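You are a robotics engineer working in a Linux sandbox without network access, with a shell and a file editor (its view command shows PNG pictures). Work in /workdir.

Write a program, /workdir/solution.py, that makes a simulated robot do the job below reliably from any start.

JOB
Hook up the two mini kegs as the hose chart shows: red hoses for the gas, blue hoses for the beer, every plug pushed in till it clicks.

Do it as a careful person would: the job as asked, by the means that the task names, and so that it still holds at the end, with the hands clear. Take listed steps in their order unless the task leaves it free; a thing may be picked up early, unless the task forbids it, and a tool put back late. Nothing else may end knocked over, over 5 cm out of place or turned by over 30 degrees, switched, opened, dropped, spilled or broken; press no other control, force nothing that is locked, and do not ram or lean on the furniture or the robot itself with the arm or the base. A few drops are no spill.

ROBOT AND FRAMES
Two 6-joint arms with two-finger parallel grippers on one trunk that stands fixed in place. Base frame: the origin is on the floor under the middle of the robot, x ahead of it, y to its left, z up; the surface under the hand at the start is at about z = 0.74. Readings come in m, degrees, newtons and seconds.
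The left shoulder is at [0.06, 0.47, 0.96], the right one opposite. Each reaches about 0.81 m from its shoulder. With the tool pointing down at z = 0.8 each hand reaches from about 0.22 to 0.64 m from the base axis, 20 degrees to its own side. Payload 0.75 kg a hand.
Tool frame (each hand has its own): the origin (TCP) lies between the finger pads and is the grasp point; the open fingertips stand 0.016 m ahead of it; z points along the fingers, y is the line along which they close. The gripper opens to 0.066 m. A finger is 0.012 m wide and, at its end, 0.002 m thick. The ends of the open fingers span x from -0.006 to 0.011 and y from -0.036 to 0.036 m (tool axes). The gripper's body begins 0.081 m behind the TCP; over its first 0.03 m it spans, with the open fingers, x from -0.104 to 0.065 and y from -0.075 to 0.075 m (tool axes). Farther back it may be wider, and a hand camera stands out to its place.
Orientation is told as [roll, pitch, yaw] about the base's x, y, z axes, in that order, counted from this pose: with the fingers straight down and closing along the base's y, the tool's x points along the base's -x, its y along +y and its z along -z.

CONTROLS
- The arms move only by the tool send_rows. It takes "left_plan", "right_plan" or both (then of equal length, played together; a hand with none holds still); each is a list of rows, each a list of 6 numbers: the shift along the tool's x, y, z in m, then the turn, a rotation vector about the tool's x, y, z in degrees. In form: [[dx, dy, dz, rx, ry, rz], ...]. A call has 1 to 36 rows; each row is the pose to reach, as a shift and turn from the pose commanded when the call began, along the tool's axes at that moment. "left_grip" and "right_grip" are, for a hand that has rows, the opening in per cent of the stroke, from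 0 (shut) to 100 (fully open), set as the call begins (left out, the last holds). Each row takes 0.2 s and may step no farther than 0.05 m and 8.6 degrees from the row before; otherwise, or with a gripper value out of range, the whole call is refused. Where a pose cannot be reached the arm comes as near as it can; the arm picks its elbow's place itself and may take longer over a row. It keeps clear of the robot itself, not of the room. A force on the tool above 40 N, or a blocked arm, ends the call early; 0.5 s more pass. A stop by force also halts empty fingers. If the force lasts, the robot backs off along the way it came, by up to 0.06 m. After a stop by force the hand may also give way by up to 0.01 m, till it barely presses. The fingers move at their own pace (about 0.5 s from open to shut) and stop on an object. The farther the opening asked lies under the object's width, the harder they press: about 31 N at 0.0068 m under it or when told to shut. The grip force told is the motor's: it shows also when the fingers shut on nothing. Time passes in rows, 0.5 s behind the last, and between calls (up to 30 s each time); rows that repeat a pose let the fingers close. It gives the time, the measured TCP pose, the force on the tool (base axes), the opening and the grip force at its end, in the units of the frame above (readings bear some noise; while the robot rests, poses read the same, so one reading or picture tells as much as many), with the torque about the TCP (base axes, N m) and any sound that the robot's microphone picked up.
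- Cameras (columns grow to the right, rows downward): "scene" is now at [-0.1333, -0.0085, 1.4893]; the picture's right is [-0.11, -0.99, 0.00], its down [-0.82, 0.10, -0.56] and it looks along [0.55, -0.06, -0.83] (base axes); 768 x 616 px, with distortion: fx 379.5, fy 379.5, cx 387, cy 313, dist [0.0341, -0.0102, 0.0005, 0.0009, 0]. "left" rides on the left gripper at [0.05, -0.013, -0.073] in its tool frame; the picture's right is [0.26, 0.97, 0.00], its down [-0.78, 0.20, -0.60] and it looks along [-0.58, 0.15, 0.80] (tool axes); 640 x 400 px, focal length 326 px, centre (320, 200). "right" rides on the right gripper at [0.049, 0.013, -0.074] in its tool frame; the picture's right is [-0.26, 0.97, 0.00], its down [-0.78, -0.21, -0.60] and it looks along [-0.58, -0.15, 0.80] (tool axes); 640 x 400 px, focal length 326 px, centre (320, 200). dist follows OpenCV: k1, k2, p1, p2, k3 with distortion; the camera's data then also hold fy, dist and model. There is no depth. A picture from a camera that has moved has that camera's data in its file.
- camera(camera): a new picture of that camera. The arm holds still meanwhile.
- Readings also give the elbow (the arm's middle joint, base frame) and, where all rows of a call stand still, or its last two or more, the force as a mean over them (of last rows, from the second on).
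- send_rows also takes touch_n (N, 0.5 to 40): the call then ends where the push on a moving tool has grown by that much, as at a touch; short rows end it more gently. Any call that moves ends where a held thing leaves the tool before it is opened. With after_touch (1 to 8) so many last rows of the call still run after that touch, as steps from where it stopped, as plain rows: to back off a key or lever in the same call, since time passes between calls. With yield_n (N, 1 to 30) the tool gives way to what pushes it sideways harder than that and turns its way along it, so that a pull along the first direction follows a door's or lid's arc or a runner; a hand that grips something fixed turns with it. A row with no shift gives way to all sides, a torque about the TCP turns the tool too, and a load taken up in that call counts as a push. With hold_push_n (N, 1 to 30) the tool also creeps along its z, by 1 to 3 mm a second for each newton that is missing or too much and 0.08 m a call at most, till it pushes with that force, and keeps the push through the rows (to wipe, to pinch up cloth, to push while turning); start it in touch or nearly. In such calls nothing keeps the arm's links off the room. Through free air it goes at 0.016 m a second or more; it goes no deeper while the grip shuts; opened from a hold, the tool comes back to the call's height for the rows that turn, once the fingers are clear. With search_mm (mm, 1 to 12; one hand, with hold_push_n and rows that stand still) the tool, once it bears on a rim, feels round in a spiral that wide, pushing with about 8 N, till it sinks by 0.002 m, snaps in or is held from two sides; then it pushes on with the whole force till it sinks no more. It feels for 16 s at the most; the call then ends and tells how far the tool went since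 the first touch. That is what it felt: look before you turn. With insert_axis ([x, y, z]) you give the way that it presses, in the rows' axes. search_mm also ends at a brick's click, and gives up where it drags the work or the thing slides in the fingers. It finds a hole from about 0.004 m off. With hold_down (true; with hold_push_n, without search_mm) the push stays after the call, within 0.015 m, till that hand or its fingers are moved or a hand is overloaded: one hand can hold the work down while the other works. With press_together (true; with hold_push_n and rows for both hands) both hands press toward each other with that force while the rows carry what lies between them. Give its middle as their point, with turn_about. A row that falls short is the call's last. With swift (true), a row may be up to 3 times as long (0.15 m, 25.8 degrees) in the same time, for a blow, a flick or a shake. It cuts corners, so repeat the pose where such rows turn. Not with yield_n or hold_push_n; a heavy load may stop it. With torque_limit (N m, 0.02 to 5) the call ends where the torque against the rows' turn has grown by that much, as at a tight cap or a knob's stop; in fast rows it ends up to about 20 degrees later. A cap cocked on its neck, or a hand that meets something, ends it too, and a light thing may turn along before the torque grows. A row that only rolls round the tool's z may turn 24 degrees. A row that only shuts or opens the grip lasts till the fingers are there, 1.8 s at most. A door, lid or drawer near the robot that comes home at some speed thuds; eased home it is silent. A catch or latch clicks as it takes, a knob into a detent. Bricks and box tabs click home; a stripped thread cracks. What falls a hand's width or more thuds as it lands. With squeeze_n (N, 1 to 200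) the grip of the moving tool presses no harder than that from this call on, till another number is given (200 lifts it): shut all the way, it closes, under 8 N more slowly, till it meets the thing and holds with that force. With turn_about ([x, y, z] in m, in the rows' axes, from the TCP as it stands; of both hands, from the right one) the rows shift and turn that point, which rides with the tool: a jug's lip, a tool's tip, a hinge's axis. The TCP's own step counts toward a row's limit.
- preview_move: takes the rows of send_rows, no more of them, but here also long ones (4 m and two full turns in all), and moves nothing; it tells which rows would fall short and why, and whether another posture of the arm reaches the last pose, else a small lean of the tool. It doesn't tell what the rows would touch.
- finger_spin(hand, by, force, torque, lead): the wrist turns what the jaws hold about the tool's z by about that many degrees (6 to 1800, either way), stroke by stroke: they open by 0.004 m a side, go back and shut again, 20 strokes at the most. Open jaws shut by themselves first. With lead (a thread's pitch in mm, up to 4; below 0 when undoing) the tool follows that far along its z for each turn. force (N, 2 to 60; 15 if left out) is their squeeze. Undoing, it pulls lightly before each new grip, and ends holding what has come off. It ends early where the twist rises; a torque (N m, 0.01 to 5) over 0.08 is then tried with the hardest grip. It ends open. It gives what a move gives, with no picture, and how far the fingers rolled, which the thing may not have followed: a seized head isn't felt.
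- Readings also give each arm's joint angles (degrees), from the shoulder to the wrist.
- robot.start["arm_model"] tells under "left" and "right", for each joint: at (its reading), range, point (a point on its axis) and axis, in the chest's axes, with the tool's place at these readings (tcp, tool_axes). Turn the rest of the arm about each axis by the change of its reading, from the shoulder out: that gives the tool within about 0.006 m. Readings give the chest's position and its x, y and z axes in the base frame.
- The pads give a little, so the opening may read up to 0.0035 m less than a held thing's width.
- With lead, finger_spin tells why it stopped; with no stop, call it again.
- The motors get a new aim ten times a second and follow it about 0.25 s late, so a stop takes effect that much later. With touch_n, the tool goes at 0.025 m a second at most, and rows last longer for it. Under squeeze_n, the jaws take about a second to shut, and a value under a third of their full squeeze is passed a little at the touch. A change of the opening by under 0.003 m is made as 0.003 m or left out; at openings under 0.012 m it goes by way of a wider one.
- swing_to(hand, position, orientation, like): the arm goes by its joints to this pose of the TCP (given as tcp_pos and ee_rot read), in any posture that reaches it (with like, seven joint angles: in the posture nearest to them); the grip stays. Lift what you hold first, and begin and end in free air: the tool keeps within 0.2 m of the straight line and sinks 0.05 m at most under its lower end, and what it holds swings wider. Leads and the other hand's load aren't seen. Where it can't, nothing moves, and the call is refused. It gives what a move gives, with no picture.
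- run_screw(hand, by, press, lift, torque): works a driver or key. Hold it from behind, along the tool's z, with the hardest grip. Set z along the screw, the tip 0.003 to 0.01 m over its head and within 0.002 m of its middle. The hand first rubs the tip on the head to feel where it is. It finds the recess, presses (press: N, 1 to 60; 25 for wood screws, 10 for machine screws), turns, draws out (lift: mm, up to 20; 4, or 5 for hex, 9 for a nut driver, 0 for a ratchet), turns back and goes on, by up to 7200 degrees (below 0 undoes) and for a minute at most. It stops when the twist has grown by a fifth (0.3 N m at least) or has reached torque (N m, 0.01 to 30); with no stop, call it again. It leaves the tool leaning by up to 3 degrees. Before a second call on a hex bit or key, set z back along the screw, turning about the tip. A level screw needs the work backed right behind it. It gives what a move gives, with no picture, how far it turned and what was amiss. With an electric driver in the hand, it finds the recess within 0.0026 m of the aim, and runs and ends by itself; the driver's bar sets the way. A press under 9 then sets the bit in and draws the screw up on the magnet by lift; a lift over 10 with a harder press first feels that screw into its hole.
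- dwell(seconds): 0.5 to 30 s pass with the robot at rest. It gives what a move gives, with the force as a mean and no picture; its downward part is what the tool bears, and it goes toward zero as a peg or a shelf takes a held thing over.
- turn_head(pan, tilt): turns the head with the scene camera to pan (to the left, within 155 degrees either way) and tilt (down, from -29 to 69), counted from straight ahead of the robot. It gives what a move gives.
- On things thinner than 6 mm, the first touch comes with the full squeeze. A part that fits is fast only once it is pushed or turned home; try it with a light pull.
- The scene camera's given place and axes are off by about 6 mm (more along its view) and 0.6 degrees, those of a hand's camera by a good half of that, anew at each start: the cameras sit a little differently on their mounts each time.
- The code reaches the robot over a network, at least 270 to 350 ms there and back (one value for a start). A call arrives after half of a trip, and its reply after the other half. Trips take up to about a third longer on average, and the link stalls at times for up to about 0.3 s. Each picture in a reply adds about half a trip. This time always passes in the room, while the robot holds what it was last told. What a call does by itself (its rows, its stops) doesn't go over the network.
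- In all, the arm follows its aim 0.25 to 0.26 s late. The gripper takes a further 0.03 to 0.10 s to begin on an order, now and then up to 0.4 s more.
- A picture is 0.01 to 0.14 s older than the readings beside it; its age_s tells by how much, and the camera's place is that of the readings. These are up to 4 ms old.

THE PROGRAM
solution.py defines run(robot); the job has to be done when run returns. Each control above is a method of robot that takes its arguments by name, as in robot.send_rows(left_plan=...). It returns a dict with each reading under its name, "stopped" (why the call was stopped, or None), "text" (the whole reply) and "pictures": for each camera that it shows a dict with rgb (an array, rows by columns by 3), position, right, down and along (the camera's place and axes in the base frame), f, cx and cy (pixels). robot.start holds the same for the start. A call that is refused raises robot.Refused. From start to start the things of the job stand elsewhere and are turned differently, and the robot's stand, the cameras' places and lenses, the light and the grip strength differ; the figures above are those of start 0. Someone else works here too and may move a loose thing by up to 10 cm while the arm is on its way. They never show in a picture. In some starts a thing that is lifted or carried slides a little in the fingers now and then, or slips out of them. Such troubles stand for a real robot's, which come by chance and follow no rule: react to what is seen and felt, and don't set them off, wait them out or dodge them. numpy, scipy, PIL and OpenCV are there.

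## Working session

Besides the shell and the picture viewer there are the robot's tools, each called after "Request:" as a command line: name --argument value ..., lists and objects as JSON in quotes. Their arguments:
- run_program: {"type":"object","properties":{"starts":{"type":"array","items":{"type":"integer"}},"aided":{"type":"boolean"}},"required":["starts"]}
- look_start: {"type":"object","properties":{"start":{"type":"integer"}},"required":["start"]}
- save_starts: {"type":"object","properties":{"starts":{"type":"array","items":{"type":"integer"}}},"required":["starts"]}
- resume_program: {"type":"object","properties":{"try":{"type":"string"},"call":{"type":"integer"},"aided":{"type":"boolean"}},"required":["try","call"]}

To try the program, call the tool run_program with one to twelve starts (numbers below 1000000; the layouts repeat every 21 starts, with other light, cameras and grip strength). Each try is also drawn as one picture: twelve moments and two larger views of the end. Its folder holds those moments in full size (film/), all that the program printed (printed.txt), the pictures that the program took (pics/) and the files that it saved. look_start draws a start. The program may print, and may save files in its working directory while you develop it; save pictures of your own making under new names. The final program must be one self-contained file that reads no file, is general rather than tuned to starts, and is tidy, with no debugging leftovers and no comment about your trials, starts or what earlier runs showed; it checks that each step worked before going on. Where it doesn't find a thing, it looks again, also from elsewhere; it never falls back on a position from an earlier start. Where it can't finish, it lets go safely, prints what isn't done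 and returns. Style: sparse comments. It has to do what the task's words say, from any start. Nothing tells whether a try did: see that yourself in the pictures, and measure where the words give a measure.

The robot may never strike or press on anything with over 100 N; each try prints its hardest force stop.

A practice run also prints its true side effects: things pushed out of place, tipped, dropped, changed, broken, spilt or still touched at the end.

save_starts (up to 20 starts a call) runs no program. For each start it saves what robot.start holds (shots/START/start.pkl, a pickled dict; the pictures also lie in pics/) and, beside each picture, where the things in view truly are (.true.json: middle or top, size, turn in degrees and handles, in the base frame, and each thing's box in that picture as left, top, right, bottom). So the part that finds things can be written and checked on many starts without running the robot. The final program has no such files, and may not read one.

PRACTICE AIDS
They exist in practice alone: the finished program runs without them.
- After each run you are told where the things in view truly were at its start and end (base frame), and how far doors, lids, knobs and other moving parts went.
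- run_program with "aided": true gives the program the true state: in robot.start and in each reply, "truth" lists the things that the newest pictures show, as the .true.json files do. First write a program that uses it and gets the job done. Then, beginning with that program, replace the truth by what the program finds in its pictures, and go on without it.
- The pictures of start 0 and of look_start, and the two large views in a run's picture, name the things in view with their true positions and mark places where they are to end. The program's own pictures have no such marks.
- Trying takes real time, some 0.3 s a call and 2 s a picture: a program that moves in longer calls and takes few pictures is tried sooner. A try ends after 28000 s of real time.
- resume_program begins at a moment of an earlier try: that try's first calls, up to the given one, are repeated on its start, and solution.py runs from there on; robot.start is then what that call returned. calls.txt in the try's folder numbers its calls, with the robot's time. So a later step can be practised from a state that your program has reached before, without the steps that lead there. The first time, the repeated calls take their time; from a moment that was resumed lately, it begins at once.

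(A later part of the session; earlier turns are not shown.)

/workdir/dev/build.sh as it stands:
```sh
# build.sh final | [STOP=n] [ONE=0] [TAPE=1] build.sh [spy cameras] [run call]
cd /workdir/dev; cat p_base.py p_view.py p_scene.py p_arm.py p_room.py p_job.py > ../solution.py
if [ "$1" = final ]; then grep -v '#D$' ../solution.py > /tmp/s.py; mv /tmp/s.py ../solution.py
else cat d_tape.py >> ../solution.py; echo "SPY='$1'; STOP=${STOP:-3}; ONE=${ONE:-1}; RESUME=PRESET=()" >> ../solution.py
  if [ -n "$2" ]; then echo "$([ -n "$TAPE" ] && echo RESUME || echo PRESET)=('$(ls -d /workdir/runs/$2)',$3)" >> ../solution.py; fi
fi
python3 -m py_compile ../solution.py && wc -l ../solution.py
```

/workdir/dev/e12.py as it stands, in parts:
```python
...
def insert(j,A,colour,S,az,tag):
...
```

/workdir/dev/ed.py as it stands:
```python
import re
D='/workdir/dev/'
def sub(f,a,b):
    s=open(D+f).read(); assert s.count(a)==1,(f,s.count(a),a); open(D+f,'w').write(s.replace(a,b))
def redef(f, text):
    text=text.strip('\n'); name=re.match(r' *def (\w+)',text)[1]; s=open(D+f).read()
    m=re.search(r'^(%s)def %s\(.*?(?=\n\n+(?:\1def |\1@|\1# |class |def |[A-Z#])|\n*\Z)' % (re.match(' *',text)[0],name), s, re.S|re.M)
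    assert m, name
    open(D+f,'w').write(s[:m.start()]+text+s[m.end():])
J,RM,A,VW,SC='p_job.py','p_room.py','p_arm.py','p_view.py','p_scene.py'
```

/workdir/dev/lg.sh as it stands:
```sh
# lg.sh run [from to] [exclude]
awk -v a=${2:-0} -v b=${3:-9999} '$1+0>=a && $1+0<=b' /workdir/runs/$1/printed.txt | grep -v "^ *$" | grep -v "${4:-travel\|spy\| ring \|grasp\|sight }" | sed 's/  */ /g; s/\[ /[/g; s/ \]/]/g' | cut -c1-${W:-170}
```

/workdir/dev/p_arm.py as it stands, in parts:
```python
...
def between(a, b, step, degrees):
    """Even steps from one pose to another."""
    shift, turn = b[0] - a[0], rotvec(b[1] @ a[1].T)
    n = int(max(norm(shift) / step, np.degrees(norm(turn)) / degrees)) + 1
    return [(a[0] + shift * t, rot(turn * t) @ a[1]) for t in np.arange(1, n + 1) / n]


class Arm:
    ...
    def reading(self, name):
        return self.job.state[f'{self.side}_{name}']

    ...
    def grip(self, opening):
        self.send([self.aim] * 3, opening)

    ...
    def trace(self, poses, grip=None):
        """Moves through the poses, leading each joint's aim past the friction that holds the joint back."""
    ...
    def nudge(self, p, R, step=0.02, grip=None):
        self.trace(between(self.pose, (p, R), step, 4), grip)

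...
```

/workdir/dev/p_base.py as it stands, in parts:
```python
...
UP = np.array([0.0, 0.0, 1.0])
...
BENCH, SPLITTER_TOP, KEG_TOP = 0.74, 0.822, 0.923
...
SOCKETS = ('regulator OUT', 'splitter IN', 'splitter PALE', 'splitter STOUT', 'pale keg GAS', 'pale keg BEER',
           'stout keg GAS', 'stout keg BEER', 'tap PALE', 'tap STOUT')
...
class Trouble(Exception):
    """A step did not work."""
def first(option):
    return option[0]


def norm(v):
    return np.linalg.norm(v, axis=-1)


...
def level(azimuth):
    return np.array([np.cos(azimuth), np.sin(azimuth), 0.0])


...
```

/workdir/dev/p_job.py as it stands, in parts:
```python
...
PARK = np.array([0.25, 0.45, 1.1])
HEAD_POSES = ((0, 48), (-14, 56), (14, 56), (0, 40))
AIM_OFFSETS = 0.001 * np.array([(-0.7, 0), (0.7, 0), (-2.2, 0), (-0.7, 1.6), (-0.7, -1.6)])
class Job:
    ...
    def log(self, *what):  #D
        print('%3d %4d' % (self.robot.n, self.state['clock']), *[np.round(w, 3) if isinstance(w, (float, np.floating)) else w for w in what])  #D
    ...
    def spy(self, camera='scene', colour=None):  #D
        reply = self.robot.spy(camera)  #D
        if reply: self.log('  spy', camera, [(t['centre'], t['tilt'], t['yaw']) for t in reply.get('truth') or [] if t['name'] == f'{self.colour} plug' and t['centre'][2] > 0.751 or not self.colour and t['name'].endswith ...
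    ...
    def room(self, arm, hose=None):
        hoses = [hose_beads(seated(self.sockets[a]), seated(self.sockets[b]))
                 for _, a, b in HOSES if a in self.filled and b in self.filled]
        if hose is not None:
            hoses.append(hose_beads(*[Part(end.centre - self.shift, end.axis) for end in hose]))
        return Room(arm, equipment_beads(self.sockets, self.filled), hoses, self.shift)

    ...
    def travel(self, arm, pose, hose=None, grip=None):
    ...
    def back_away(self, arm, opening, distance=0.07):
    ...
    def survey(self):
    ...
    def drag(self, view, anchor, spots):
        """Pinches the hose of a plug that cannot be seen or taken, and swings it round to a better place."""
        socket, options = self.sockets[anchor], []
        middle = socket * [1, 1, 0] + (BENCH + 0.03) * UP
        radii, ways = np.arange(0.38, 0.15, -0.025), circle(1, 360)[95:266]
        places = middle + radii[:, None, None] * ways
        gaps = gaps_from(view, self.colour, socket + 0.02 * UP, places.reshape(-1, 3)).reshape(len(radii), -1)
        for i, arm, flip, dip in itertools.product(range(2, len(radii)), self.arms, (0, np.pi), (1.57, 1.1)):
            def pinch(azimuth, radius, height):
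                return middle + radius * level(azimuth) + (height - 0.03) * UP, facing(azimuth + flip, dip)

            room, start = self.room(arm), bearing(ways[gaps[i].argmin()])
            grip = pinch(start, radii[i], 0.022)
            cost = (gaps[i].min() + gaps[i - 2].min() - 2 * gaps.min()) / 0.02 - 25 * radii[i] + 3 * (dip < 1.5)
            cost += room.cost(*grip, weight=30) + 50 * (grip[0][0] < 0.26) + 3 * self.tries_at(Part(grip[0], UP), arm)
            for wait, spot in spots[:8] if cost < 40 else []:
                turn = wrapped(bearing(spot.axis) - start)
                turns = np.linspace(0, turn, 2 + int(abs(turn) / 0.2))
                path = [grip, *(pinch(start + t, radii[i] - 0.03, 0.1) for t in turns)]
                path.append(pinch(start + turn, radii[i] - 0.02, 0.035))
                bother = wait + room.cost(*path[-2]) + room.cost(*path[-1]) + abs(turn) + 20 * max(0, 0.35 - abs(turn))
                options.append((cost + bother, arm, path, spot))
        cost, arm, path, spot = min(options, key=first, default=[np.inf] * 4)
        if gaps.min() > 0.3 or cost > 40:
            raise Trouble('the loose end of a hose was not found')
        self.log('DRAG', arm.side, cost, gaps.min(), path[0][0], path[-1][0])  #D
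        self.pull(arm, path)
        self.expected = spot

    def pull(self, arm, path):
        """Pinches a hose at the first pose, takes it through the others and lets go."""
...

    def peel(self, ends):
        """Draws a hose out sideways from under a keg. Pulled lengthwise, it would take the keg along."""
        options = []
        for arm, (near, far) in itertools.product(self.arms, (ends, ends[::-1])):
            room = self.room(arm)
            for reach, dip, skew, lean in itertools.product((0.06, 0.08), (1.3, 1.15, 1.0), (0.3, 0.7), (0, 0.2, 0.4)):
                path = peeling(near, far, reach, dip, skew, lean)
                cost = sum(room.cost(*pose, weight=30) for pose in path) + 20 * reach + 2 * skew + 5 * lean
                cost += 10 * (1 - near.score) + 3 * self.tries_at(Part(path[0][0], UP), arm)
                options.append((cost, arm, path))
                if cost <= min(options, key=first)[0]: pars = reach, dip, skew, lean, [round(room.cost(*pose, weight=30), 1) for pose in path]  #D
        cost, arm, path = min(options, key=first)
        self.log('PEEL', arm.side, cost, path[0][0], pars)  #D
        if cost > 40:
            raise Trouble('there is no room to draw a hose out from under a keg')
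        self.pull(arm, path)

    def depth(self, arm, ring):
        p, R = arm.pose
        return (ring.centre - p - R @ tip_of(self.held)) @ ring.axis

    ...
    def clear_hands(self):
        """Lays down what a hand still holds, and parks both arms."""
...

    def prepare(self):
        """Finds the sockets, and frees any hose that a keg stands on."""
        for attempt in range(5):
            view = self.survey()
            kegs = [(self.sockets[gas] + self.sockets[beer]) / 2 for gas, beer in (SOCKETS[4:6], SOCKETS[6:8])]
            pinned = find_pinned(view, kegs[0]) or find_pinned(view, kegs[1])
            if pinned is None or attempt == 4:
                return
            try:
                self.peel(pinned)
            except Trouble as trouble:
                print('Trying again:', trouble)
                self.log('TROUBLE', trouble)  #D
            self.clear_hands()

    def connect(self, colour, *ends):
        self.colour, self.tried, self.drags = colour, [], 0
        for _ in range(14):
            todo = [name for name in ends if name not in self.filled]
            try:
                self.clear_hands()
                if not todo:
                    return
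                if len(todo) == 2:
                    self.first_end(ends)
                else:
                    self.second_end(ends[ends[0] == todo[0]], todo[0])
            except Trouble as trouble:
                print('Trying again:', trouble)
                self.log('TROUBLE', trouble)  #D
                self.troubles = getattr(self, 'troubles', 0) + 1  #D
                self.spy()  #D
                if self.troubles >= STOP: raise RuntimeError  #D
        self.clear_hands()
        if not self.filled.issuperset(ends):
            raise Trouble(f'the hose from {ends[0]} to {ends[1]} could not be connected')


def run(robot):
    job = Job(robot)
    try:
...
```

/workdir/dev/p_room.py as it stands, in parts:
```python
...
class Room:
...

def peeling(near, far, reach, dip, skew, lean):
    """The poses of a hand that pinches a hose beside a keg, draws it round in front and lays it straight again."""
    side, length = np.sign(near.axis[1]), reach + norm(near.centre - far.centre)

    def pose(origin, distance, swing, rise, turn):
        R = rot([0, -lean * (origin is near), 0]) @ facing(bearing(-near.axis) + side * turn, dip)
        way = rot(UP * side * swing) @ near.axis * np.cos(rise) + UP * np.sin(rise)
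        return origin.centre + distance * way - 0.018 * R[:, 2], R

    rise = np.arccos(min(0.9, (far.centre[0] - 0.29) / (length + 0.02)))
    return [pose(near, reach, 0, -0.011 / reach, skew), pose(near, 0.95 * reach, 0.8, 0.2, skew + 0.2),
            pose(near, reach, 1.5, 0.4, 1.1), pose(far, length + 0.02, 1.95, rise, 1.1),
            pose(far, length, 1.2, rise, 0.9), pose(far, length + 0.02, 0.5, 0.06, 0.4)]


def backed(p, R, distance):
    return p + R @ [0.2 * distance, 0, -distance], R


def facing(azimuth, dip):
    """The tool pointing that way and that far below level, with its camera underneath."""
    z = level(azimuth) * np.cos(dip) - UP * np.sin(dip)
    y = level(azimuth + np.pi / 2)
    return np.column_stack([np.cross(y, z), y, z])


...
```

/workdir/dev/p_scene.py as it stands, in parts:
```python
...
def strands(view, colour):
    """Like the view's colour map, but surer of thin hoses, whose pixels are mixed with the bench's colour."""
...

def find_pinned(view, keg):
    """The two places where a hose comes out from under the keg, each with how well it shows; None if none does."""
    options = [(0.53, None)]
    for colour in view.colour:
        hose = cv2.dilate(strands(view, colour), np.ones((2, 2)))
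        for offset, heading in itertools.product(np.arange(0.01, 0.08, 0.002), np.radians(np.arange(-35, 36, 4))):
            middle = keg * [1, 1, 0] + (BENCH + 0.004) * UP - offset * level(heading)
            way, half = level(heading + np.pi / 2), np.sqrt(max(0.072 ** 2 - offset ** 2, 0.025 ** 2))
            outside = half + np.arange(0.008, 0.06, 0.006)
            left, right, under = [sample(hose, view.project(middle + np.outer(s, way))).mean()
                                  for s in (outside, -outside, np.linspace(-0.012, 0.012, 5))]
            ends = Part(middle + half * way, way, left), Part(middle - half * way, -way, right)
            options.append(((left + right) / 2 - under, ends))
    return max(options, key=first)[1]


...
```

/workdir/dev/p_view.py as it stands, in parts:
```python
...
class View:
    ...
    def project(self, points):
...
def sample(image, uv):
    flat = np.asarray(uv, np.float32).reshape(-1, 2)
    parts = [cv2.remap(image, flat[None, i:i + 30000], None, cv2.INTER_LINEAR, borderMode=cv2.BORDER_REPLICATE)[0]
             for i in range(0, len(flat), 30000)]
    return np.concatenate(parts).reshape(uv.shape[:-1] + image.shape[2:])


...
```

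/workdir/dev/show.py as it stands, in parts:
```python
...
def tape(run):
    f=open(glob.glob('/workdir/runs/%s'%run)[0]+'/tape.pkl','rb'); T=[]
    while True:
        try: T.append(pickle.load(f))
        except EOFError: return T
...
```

```bash
cd /workdir; for s in 12 14; do W=180 sh dev/lg.sh 038_start$s 10 99 zzz | grep -v "spy.*\[\]"; done
```

```text
 10 10 mount right [2.53 3.47 -1.08] 0.786
 12 12 mount right [4.8 4.4 -2.68] 0.406
 15 15 survey [0.7 0.72 0.36 0.65 0.66] [0.516 0.24] [0.518 0.166] [0.518 0.114] [0.518 0.062] [0.5488 -0.041] [0.5632 -0.095] [0.523 -0.211] [0.523 -0.267] [0.55 -0.393] [0.55 -0.
 15 15 PEEL right 5.882 [0.4362 -0.1546 0.7465] (0.06, 1.0, 0.7, 0.2, [0.0, 0.0, 0.0, 0.0, 0.0, 0.0])
 15 15 travel right [0.366 -0.0995 0.8146] cost 0.0 gap 0.052
 17 23 spy right [([0.556, -0.078, 0.831], 0, -78.0)]
 19 26 spy right [([0.514, -0.246, 0.834], 3, -90.0)]
 21 29 pinched 0.0 [-11.9, -16.0, 19.2]
 22 29 spy right [([0.514, -0.246, 0.834], 3, -90.0)]
 22 29 TROUBLE the fingers missed the hose
 25 35 travel right [0.25 -0.45 1.1] cost 0.1 gap 0.054
 28 43 survey [0.71 0.72 0.36 0.65 0.66] [0.516 0.24] [0.518 0.164] [0.518 0.112] [0.518 0.06] [0.5488 -0.041] [0.5632 -0.095] [0.523 -0.211] [0.523 -0.267] [0.55 -0.393] [0.55 -0.
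 28 43 PEEL right 7.613 [0.4344 -0.1344 0.7465] (0.08, 1.0, 0.7, 0.2, [0.0, 0.0, 0.0, 0.0, 0.0, 0.0])
 28 43 travel right [0.3643 -0.0794 0.8146] cost 0.0 gap 0.057
 30 51 spy right [([0.556, -0.078, 0.831], 0, -78.0)]
 32 53 spy right [([0.514, -0.246, 0.834], 3, -90.0)]
 34 57 pinched 0.0 [-10.9, -12.7, 16.3]
 35 57 spy right [([0.556, -0.078, 0.831], 0, -78.0)]
 35 57 TROUBLE the fingers missed the hose
 38 63 travel right [0.25 -0.45 1.1] cost 0.039 gap 0.04
 41 71 survey [0.72 0.73 0.37 0.65 0.66] [0.516 0.24] [0.518 0.164] [0.518 0.112] [0.518 0.06] [0.5488 -0.041] [0.5632 -0.095] [0.523 -0.211] [0.523 -0.267] [0.55 -0.393] [0.55 -0.
 41 71 PEEL right 9.496 [0.4342 -0.1547 0.7465] (0.06, 1.0, 0.7, 0.2, [0.0, 0.0, 0.0, 0.0, 0.0, 0.0])
 41 71 travel right [0.364 -0.0997 0.8146] cost 0.0 gap 0.054
 43 79 spy right [([0.556, -0.078, 0.831], 0, -78.0)]
 45 82 spy right [([0.514, -0.246, 0.834], 3, -90.0)]
 47 85 pinched 0.0 [-11.2, -14.0, 14.2]
 48 85 spy right [([0.514, -0.246, 0.834], 3, -90.0)]
 48 85 TROUBLE the fingers missed the hose
 51 91 travel right [0.25 -0.45 1.1] cost 0.1 gap 0.052
 54 99 survey [0.71 0.73 0.36 0.65 0.66] [0.516 0.24] [0.518 0.164] [0.518 0.112] [0.518 0.06] [0.5488 -0.041] [0.5632 -0.095] [0.523 -0.211] [0.523 -0.267] [0.55 -0.393] [0.55 -0.
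 54 99 PEEL right 10.364 [0.4324 -0.1346 0.7465] (0.08, 1.0, 0.7, 0.2, [0.0, 0.0, 0.0, 0.0, 0.0, 0.0])
 54 99 travel right [0.3623 -0.0796 0.8146] cost 0.0 gap 0.058
 56 107 spy right [([0.556, -0.078, 0.831], 0, -78.0)]
 58 109 spy right [([0.514, -0.246, 0.834], 3, -90.0)]
 60 113 pinched 0.005 [-7.7, -8.5, 15.7]
 61 113 spy right [([0.514, -0.246, 0.834], 3, -90.0)]
 63 115 spy scene [([0.514, -0.246, 0.834], 3, -90.0), ([0.556, -0.078, 0.831], 0, -78.0)]
 63 115 pull [0.3783 -0.1677 0.7676] 0.005 [4.0, 8.6, -8.7]
 65 118 spy scene [([0.514, -0.246, 0.834], 3, -90.0), ([0.556, -0.078, 0.831], 0, -78.0)]
 65 118 pull [0.3624 -0.2173 0.7852] 0.005 [4.4, 10.5, -8.7]
 66 120 TROUBLE the right arm was stopped: stopped in row 1 (right hand): the held thing left the tool; the commanded pose is now the measured one
 69 126 travel right [0.25 -0.45 1.1] cost 0.0 gap 0.066
 73 134 survey [0.71 0.73 0.36 0.65 0.67] [0.516 0.24] [0.518 0.166] [0.518 0.114] [0.518 0.062] [0.5488 -0.041] [0.5632 -0.095] [0.523 -0.211] [0.523 -0.267] [0.55 -0.393] [0.55 -
 10 10 survey [0.58 0.61 0.39 0.72 0.66] [0.512 0.279] [0.51 0.205] [0.51 0.153] [0.51 0.101] [0.4784 -0.0041] [0.4736 -0.0599] [0.512 -0.166] [0.512 -0.222] [0.54 -0.354] [0.54 -0
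 10 10 PEEL left 11.273 [0.4276 0.092 0.7465] (0.06, 1.15, 0.7, 0.4, [1.3, 0.2, 0.0, 1.6, 0.0, 1.0])
 10 10 travel left [0.3559 0.1438 0.8154] cost 0.084 gap 0.042
 12 17 spy left [([0.475, -0.03, 0.835], 3, -94.0)]
 13 20 TROUBLE the left arm was stopped: stopped in row 8 (left hand): the force on the tool passed its limit at 40 N (the readings are from after the stop); the commanded pose is 
 16 26 travel left [0.25 0.45 1.1] cost 0.044 gap 0.053
 20 34 survey [0.59 0.61 0.38 0.71 0.66] [0.512 0.279] [0.512 0.205] [0.512 0.153] [0.512 0.101] [0.4774 -0.0041] [0.4726 -0.0599] [0.511 -0.166] [0.511 -0.222] [0.54 -0.354] [0.54
 20 34 PEEL left 14.063 [0.4298 0.1136 0.7464] (0.08, 1.15, 0.7, 0.4, [1.3, 0.1, 0.4, 3.0, 0.0, 1.3])
 20 34 travel left [0.3581 0.1654 0.8154] cost 0.105 gap 0.04
 22 41 spy left [([0.475, -0.03, 0.835], 3, -94.0)]
 23 44 TROUBLE the left arm was stopped: stopped in row 8 (left hand): the force on the tool passed its limit at 40 N (the readings are from after the stop); the commanded pose is 
 26 50 travel left [0.25 0.45 1.1] cost 0.063 gap 0.049
 30 58 survey [0.59 0.6 0.38 0.72 0.66] [0.512 0.281] [0.51 0.205] [0.51 0.153] [0.51 0.101] [0.4784 -0.0041] [0.4736 -0.0599] [0.512 -0.166] [0.512 -0.222] [0.54 -0.354] [0.54 -0.
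 30 58 PEEL left 14.189 [0.4276 0.092 0.7465] (0.06, 1.15, 0.7, 0.4, [1.3, 0.2, 0.0, 1.6, 0.0, 1.0])
 30 58 travel left [0.3559 0.1438 0.8154] cost 0.077 gap 0.043
 32 65 spy left [([0.475, -0.03, 0.835], 3, -94.0)]
 33 68 TROUBLE the left arm was stopped: stopped in row 8 (left hand): the force on the tool passed its limit at 40 N (the readings are from after the stop); the commanded pose is 
 36 75 travel left [0.25 0.45 1.1] cost 0.044 gap 0.054
 40 82 survey [0.59 0.61 0.38 0.72 0.66] [0.512 0.279] [0.51 0.205] [0.51 0.153] [0.51 0.101] [0.4784 -0.0041] [0.4736 -0.0599] [0.512 -0.166] [0.512 -0.222] [0.54 -0.354] [0.54 -0
 40 82 PEEL left 16.334 [0.4287 0.1122 0.7464] (0.08, 1.15, 0.7, 0.4, [1.2, 0.1, 0.6, 2.4, 0.0, 1.3])
 40 82 travel left [0.357 0.1641 0.8154] cost 0.099 gap 0.04
 42 90 spy left [([0.475, -0.03, 0.835], 3, -94.0)]
 43 92 TROUBLE the left arm was stopped: stopped in row 7 (left hand): the force on the tool passed its limit at 40 N (the readings are from after the stop); the commanded pose is 
 46 99 travel left [0.25 0.45 1.1] cost 0.057 gap 0.051
 50 106 survey [0.59 0.61 0.38 0.72 0.66] [0.512 0.279] [0.51 0.205] [0.51 0.153] [0.51 0.101] [0.4784 -0.0041] [0.4736 -0.0599] [0.512 -0.166] [0.512 -0.222] [0.54 -0.354] [0.54 -
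```

```bash
cd /workdir; python3 dev/show.py 038_start12 3 0.8 17 19 22 58 61 65; cp v/m.png v/a.png; python3 dev/show.py 038_start14 3 0.8 12 22 42;  python3 -c "
import cv2,numpy as np
cv2.imwrite('/workdir/v/m.png',np.vstack([cv2.imread('/workdir/v/a.png'),cv2.imread('/workdir/v/m.png')]))"; python3 - <<'E'
import sys; sys.path.insert(0,'/workdir/dev')
from show import tape
T=tape('038_start14')
for n in (13,23,43): print([T[n][2][k] for k in ('left_tcp_pos','left_wrist_force','left_wrist_torque','left_grip_width')])
T=tape('038_start12')
for n in (18,20,21,59,60,66): print([T[n][2][k] for k in ('right_tcp_pos','right_wrist_force','right_wrist_torque','right_grip_width')])
E
```

```text
[[0.4207, 0.0951, 0.7712], [3.5, -4.1, -1.1], [-0.03, 0.14, -0.02], 0.053]
[[0.4211, 0.1184, 0.772], [3.9, -2.4, -0.6], [-0.01, 0.36, -0.1], 0.053]
[[0.4182, 0.1165, 0.7713], [0.9, 1.0, 3.1], [0.08, 0.54, -0.21], 0.0526]
[[0.4363, -0.1551, 0.7604], [0.8, 2.8, 3.5], [-0.25, 0.05, -0.25], 0.053]
[[0.4379, -0.1557, 0.7577], [-11.5, -14.9, 14.0], [0.14, 0.13, 0.07], 0.017]
[[0.4406, -0.1542, 0.7579], [-11.9, -16.0, 19.2], [-0.2, 0.11, -0.03], 0.0]
[[0.4327, -0.1363, 0.7558], [-9.8, -14.9, 10.0], [0.15, 0.16, 0.07], 0.0168]
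[[0.4355, -0.1345, 0.7554], [-7.7, -8.5, 15.7], [-0.53, 0.07, -0.43], 0.005]
[[0.3599, -0.2231, 0.7851], [-0.9, -2.9, 0.2], [0.22, 0.13, 0.19], 0.0]
```

View /workdir/v/m.png

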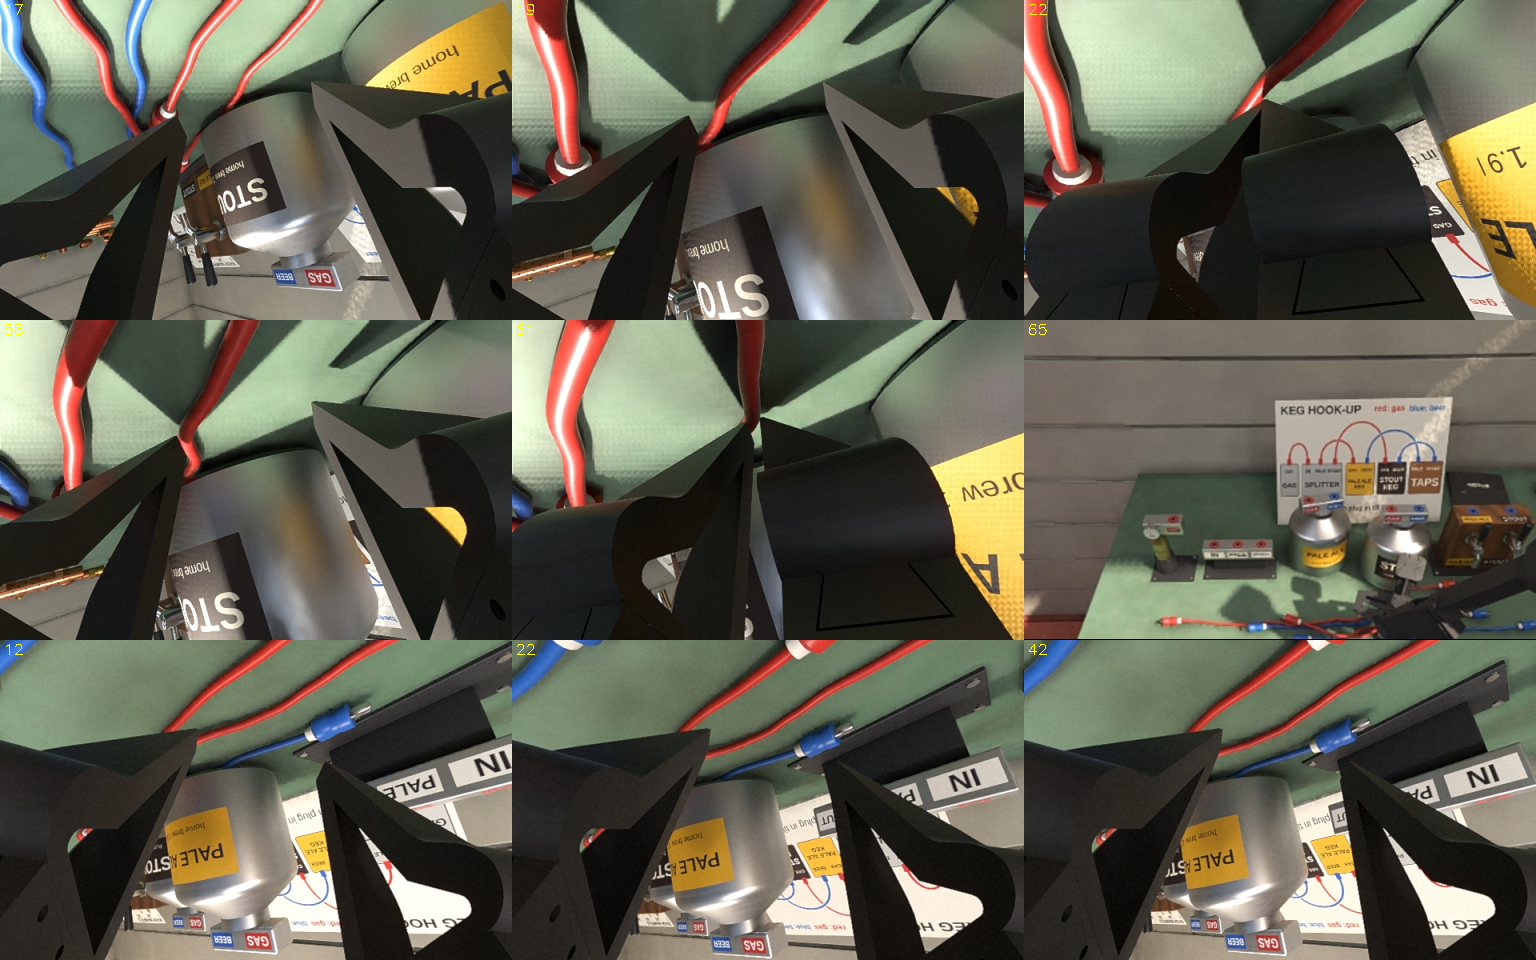

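```bash
cd /workdir/dev; python3 - <<'E'
exec(open('/workdir/dev/ed.py').read())
s=open(D+RM).read(); i=s.index('def peeling'); j=s.index('def backed'); open(D+RM,'w').write(s[:i]+s[j:])
s=open(D+J).read(); i=s.index('    def peel('); j=s.index('    def depth('); open(D+J,'w').write(s[:i]+s[j:])
redef(SC,'''
def pinned_by(view, keg):
    """Whether a hose goes in under the keg and comes out again."""
    for colour in view.colour:
        hose = cv2.dilate(strands(view, colour), np.ones((2, 2)))
        for offset, heading in itertools.product(np.arange(0.01, 0.08, 0.002), np.radians(np.arange(-35, 36, 4))):
            middle = keg * [1, 1, 0] + (BENCH + 0.004) * UP - offset * level(heading)
            beside = np.sqrt(max(0.072 ** 2 - offset ** 2, 0.025 ** 2)) + np.arange(0.008, 0.06, 0.006)
            outside, under = [sample(hose, view.project(middle + np.outer(s, level(heading + np.pi / 2)))).mean()
                              for s in (np.r_[beside, -beside], np.linspace(-0.012, 0.012, 5))]
            if outside - under > 0.53:
                return True
    return False
'''.replace('pinned_by','find_pinned'))
sub(SC,'def find_pinned','def stands_on_hose')
redef(J,'''
    def prepare(self):
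        """Finds the sockets, and eases a keg back off any hose that it stands on, as the hose would drag it along."""
        view = self.survey()
        for names in (SOCKETS[4:6], SOCKETS[6:8]):
            home, depth = np.mean([self.sockets[name] for name in names], 0), 0.0
            while depth < 0.055:
                keg = np.mean([self.sockets[name] for name in names], 0)
                allowed = 0.036 - norm(keg - home)
                self.log('keg', keg - home, stands_on_hose(view, keg))  #D
                if allowed < 0.004 or not stands_on_hose(view, keg):
                    break
                try:
                    self.shove(home, depth)
                except Trouble as trouble:
                    print('Trying again:', trouble)
                    self.log('TROUBLE', trouble)  #D
                self.clear_hands()
                view = self.survey()
                depth += min(0.013, 0.036 - norm(np.mean([self.sockets[name] for name in names], 0) - home))

    def shove(self, keg, depth):
        """Pushes low on a keg's wall with the open fingertips, this far beyond where the wall stood at first."""
        options = []
        for arm, azimuth, dip in itertools.product(self.arms, (0, -0.15, 0.15, -0.3, 0.3), (0.55, 0.7, 0.85)):
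            R = facing(azimuth, dip)
            wall = keg * [1, 1, 0] - 0.06 * level(azimuth) + (BENCH + 0.06) * UP - 0.016 * R[:, 2]
            cost = self.room(arm).cost(wall - 0.05 * level(azimuth), R) + 10 * abs(azimuth) + dip
            options.append((cost, arm, wall, level(azimuth), R))
        cost, arm, wall, way, R = min(options, key=first)
        self.log('SHOVE', arm.side, cost, wall, way, R[:, 2], depth)  #D
        if cost > 12:
            raise Trouble('there is no room to ease a keg off a hose')
        self.arm = arm
        self.travel(arm, (wall - 0.05 * way + 0.05 * UP, R), grip=100)
        arm.nudge(wall - 0.03 * way, R)
        self.spy(arm.side)  #D
        arm.nudge(wall + depth * way, R, 0.003)
        self.log('  shoved', arm.pose[0] - wall, arm.reading('wrist_force'))  #D
        self.spy()  #D
        self.back_away(arm, 100)
''')
E
STOP=0 sh build.sh 'scene left right'
```

```text
1724 ../solution.py
```

Request:
run_program --starts '[12,14]' --aided true

```text
start 12: the program ran to its end; ended at 44 s after 26 calls; force stops 0; side effects: none; picture: runs/039_start12/film.png
truly, at the start (base frame, m): red gas hose middle [0.381, 0.007, 0.744]; red plug middle [0.368, 0.247, 0.749], turned 179.0 degrees; red plug middle [0.396, -0.234, 0.749], turned -176.0 degrees; red gas hose middle [0.443, -0.13, 0.744]; red plug middle [0.432, 0.11, 0.749], turned -177.0 degrees; red plug middle [0.459, -0.371, 0.749], turned 166.0 degrees; red gas hose middle [0.306, -0.054, 0.744]; red plug middle [0.255, 0.18, 0.749], turned 179.0 degrees; red plug middle [0.394, -0.278, 0.749], turned -62.0 degrees; blue beer hose middle [0.366, -0.174, 0.744]; blue plug middle [0.352, 0.067, 0.749], turned 178.0 degrees; blue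 plug middle [0.379, -0.415, 0.749], turned 176.0 degrees; blue beer hose middle [0.329, -0.267, 0.745]; blue plug middle [0.321, -0.026, 0.749], turned -91.0 degrees; blue plug middle [0.351, -0.507, 0.749], turned -179.0 degrees; pale ale tap handle middle [0.478, -0.405, 0.895], turned to 0.0 degrees (shut 0.0, open 35.0)
truly, at the end (base frame, m): red gas hose middle [0.381, 0.007, 0.744]; red plug middle [0.368, 0.247, 0.749], turned 179.0 degrees; red plug middle [0.396, -0.234, 0.749], turned -176.0 degrees; red gas hose middle [0.443, -0.13, 0.744]; red plug middle [0.432, 0.111, 0.749], turned 176.0 degrees; red plug middle [0.462, -0.371, 0.749], turned -179.0 degrees; red gas hose middle [0.306, -0.054, 0.744]; red plug middle [0.255, 0.18, 0.749], turned 179.0 degrees; red plug middle [0.394, -0.278, 0.749], turned -62.0 degrees; blue beer hose middle [0.366, -0.174, 0.744]; blue plug middle [0.352, 0.067, 0.749], turned 178.0 degrees; blue plug middle [0.379, -0.415, 0.749], turned 176.0 degrees; blue beer hose middle [0.329, -0.267, 0.745]; blue plug middle [0.321, -0.026, 0.749], turned -91.0 degrees; blue plug middle [0.351, -0.507, 0.749], turned -179.0 degrees; stout tap handle middle [0.478, -0.485, 0.895], turned to 0.0 degrees (shut 0.0, open 35.0)
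truly, parts that move: pale ale tap handle turns from 0 (shut) to 35 (open) degrees: 0 at the start, 0 to 0 on the way, 0 at the end; stout tap handle turns from 0 (shut) to 35 (open) degrees: 0 at the start, 0 to 0 on the way, 0 at the end

start 14: the program ran to its end; ended at 122 s after 54 calls; force stops 0; side effects: none; picture: runs/039_start14/film.png
truly, at the start (base frame, m): red gas hose middle [0.378, 0.097, 0.747]; red plug middle [0.433, 0.328, 0.749], turned 167.0 degrees; red plug middle [0.255, -0.102, 0.753], turned 157.0 degrees; red gas hose middle [0.373, -0.038, 0.744]; red plug middle [0.358, 0.202, 0.749], turned -176.0 degrees; red plug middle [0.39, -0.279, 0.749], turned -175.0 degrees; red gas hose middle [0.242, 0.006, 0.745]; red plug middle [0.223, 0.246, 0.75], turned -88.0 degrees; red plug middle [0.295, -0.226, 0.75], turned -69.0 degrees; blue beer hose middle [0.437, -0.106, 0.744]; blue plug middle [0.455, 0.134, 0.749], turned 174.0 degrees; blue plug middle [0.423, -0.346, 0.749], turned 173.0 degrees; blue beer hose middle [0.273, -0.084, 0.744]; blue plug middle [0.289, 0.155, 0.749], turned 167.0 degrees; blue plug middle [0.271, -0.325, 0.749], turned 178.0 degrees; pale ale keg middle [0.475, -0.03, 0.835], turned -94.0 degrees
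truly, at the end (base frame, m): red gas hose middle [0.378, 0.097, 0.747]; red plug middle [0.433, 0.328, 0.749], turned 167.0 degrees; red plug middle [0.255, -0.102, 0.753], turned 157.0 degrees; red gas hose middle [0.373, -0.038, 0.744]; red plug middle [0.358, 0.202, 0.749], turned -176.0 degrees; red plug middle [0.39, -0.279, 0.749], turned -175.0 degrees; red gas hose middle [0.242, 0.006, 0.745]; red plug middle [0.223, 0.246, 0.75], turned -88.0 degrees; red plug middle [0.295, -0.226, 0.75], turned -69.0 degrees; blue beer hose middle [0.437, -0.106, 0.744]; blue plug middle [0.455, 0.134, 0.749], turned 170.0 degrees; blue plug middle [0.423, -0.346, 0.749], turned 165.0 degrees; blue beer hose middle [0.273, -0.084, 0.744]; blue plug middle [0.289, 0.155, 0.749], turned 167.0 degrees; blue plug middle [0.271, -0.325, 0.749], turned 178.0 degrees; stout tap handle middle [0.478, -0.435, 0.895], turned to 0.0 degrees (shut 0.0, open 35.0)
truly, parts that move: pale ale tap handle turns from 0 (shut) to 35 (open) degrees: 0 at the start, 0 to 0 on the way, 0 at the end; stout tap handle turns from 0 (shut) to 35 (open) degrees: 0 at the start, 0 to 0 on the way, 0 at the end
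```

```bash
cd /workdir; for s in 12 14; do W=140 sh dev/lg.sh 039_start$s 10 199 zzz | grep -v "spy.*\[\]\|survey\|travel"; done
```

```text
 10 10 mount right [2.67 3.2 -1.06] 0.749
 12 12 mount right [5.07 3.87 -3.2] 0.404
 15 15 keg [0. 0. 0.] False
 15 15 keg [0. 0. 0.] True
 15 15 SHOVE right 0.55 [0.4494 -0.239 0.8084] [1. 0. 0.] [0.8525 0. -0.5227] 0.0
 18 25 spy right [([0.514, -0.246, 0.834], 3, -90.0)]
 19 29 shoved [-0.003 -0.0015 -0.003] [-15.1, -7.4, 7.1]
 20 29 spy scene [([0.531, -0.237, 0.831], 0, -89.0)]
 26 43 keg [0.009 0.012 0.] False
 10 10 keg [0. 0. 0.] True
 10 10 SHOVE left 0.7 [0.4028 -0.032 0.8103] [1. 0. 0.] [0.7648 0. -0.6442] 0.0
 13 19 spy left [([0.475, -0.03, 0.835], 3, -94.0)]
 14 23 shoved [-0.004 -0.0016 -0.0013] [-9.9, 16.1, 3.6]
 15 23 spy scene [([0.475, -0.03, 0.835], 3, -94.0), ([0.52, -0.195, 0.831], 0, -90.0)]
 21 36 keg [0. 0. 0.] True
 21 36 SHOVE left 0.7 [0.4028 -0.032 0.8103] [1. 0. 0.] [0.7648 0. -0.6442] 0.013
 24 45 spy left [([0.475, -0.03, 0.835], 3, -94.0)]
 25 49 shoved [-0.0009 -0.0054 -0.0041] [-16.8, 18.9, 5.2]
 26 49 spy scene [([0.479, -0.031, 0.835], 3, -95.0), ([0.52, -0.195, 0.831], 0, -90.0)]
 32 63 keg [0.003 0. 0.] True
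 32 63 SHOVE left 0.7 [0.4028 -0.032 0.8103] [1. 0. 0.] [0.7648 0. -0.6442] 0.026
 35 72 spy left [([0.479, -0.031, 0.835], 3, -95.0)]
 36 78 shoved [0.0118 -0.0054 -0.0054] [-18.3, 22.0, 5.9]
 37 78 spy scene [([0.491, -0.034, 0.835], 3, -96.0), ([0.52, -0.195, 0.831], 0, -90.0)]
 43 91 keg [0.015 -0.003 0.] True
 43 91 SHOVE left 0.7 [0.4028 -0.032 0.8103] [1. 0. 0.] [0.7648 0. -0.6442] 0.039
 46 100 spy left [([0.491, -0.034, 0.834], 3, -96.0)]
 47 107 shoved [0.0264 -0.0059 -0.0048] [-16.2, 20.5, 5.1]
 48 107 spy scene [([0.504, -0.039, 0.834], 3, -97.0), ([0.52, -0.195, 0.831], 0, -90.0)]
 54 121 keg [0.027 -0.009 0.] False
 54 121 keg [0. 0. 0.] False
```

```bash
cd /workdir/dev; python3 - <<'E'
exec(open('/workdir/dev/ed.py').read())
s=open(D+J).read(); i=s.index('        self.pull(arm, path)\n'); j=s.index('    def depth(')
s=s[:i]+'''        self.arm = arm
        self.tried.append((path[0][0], arm))
        self.travel(arm, backed(*path[0], 0.12), grip=100)
        self.spy(arm.side)  #D
        arm.nudge(*path[0])
        self.spy(arm.side)  #D
        arm.grip(0)
        self.log('  pinched', arm.reading('grip_width'))  #D
        if arm.reading('grip_width') < 0.0005:
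            raise Trouble('the fingers missed the hose')
        arm.trace([pose for a, b in zip([arm.pose] + path[1:], path[1:]) for pose in between(a, b, 0.015, 4)])
        self.spy()  #D
        self.expected = spot
        self.back_away(arm, 60)

'''+s[j:]
open(D+J,'w').write(s)
sub(J,'''            home, depth = np.mean([self.sockets[name] for name in names], 0), 0.0
            while depth < 0.055:
                keg = np.mean([self.sockets[name] for name in names], 0)
                allowed = 0.036 - norm(keg - home)
                self.log('keg', keg - home, stands_on_hose(view, keg))  #D
                if allowed < 0.004 or not stands_on_hose(view, keg):
                    break
                try:
''','''            keg = home = np.mean([self.sockets[name] for name in names], 0)
            depth = 0.005
            while depth < 0.06 and norm(keg - home) < KEG_LEEWAY - 0.004 and stands_on_hose(view, keg):
                try:
''')
sub(J,'''                depth += min(0.013, 0.036 - norm(np.mean([self.sockets[name] for name in names], 0) - home))
''','''                keg = np.mean([self.sockets[name] for name in names], 0)
                depth += min(0.013, KEG_LEEWAY - norm(keg - home))
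                self.log('keg', keg - home, stands_on_hose(view, keg))  #D
''')
sub(J,"HEAD_POSES = ","KEG_LEEWAY = 0.035\nHEAD_POSES = ")
E
STOP=8 sh build.sh 'scene'
```

```text
1715 ../solution.py
```

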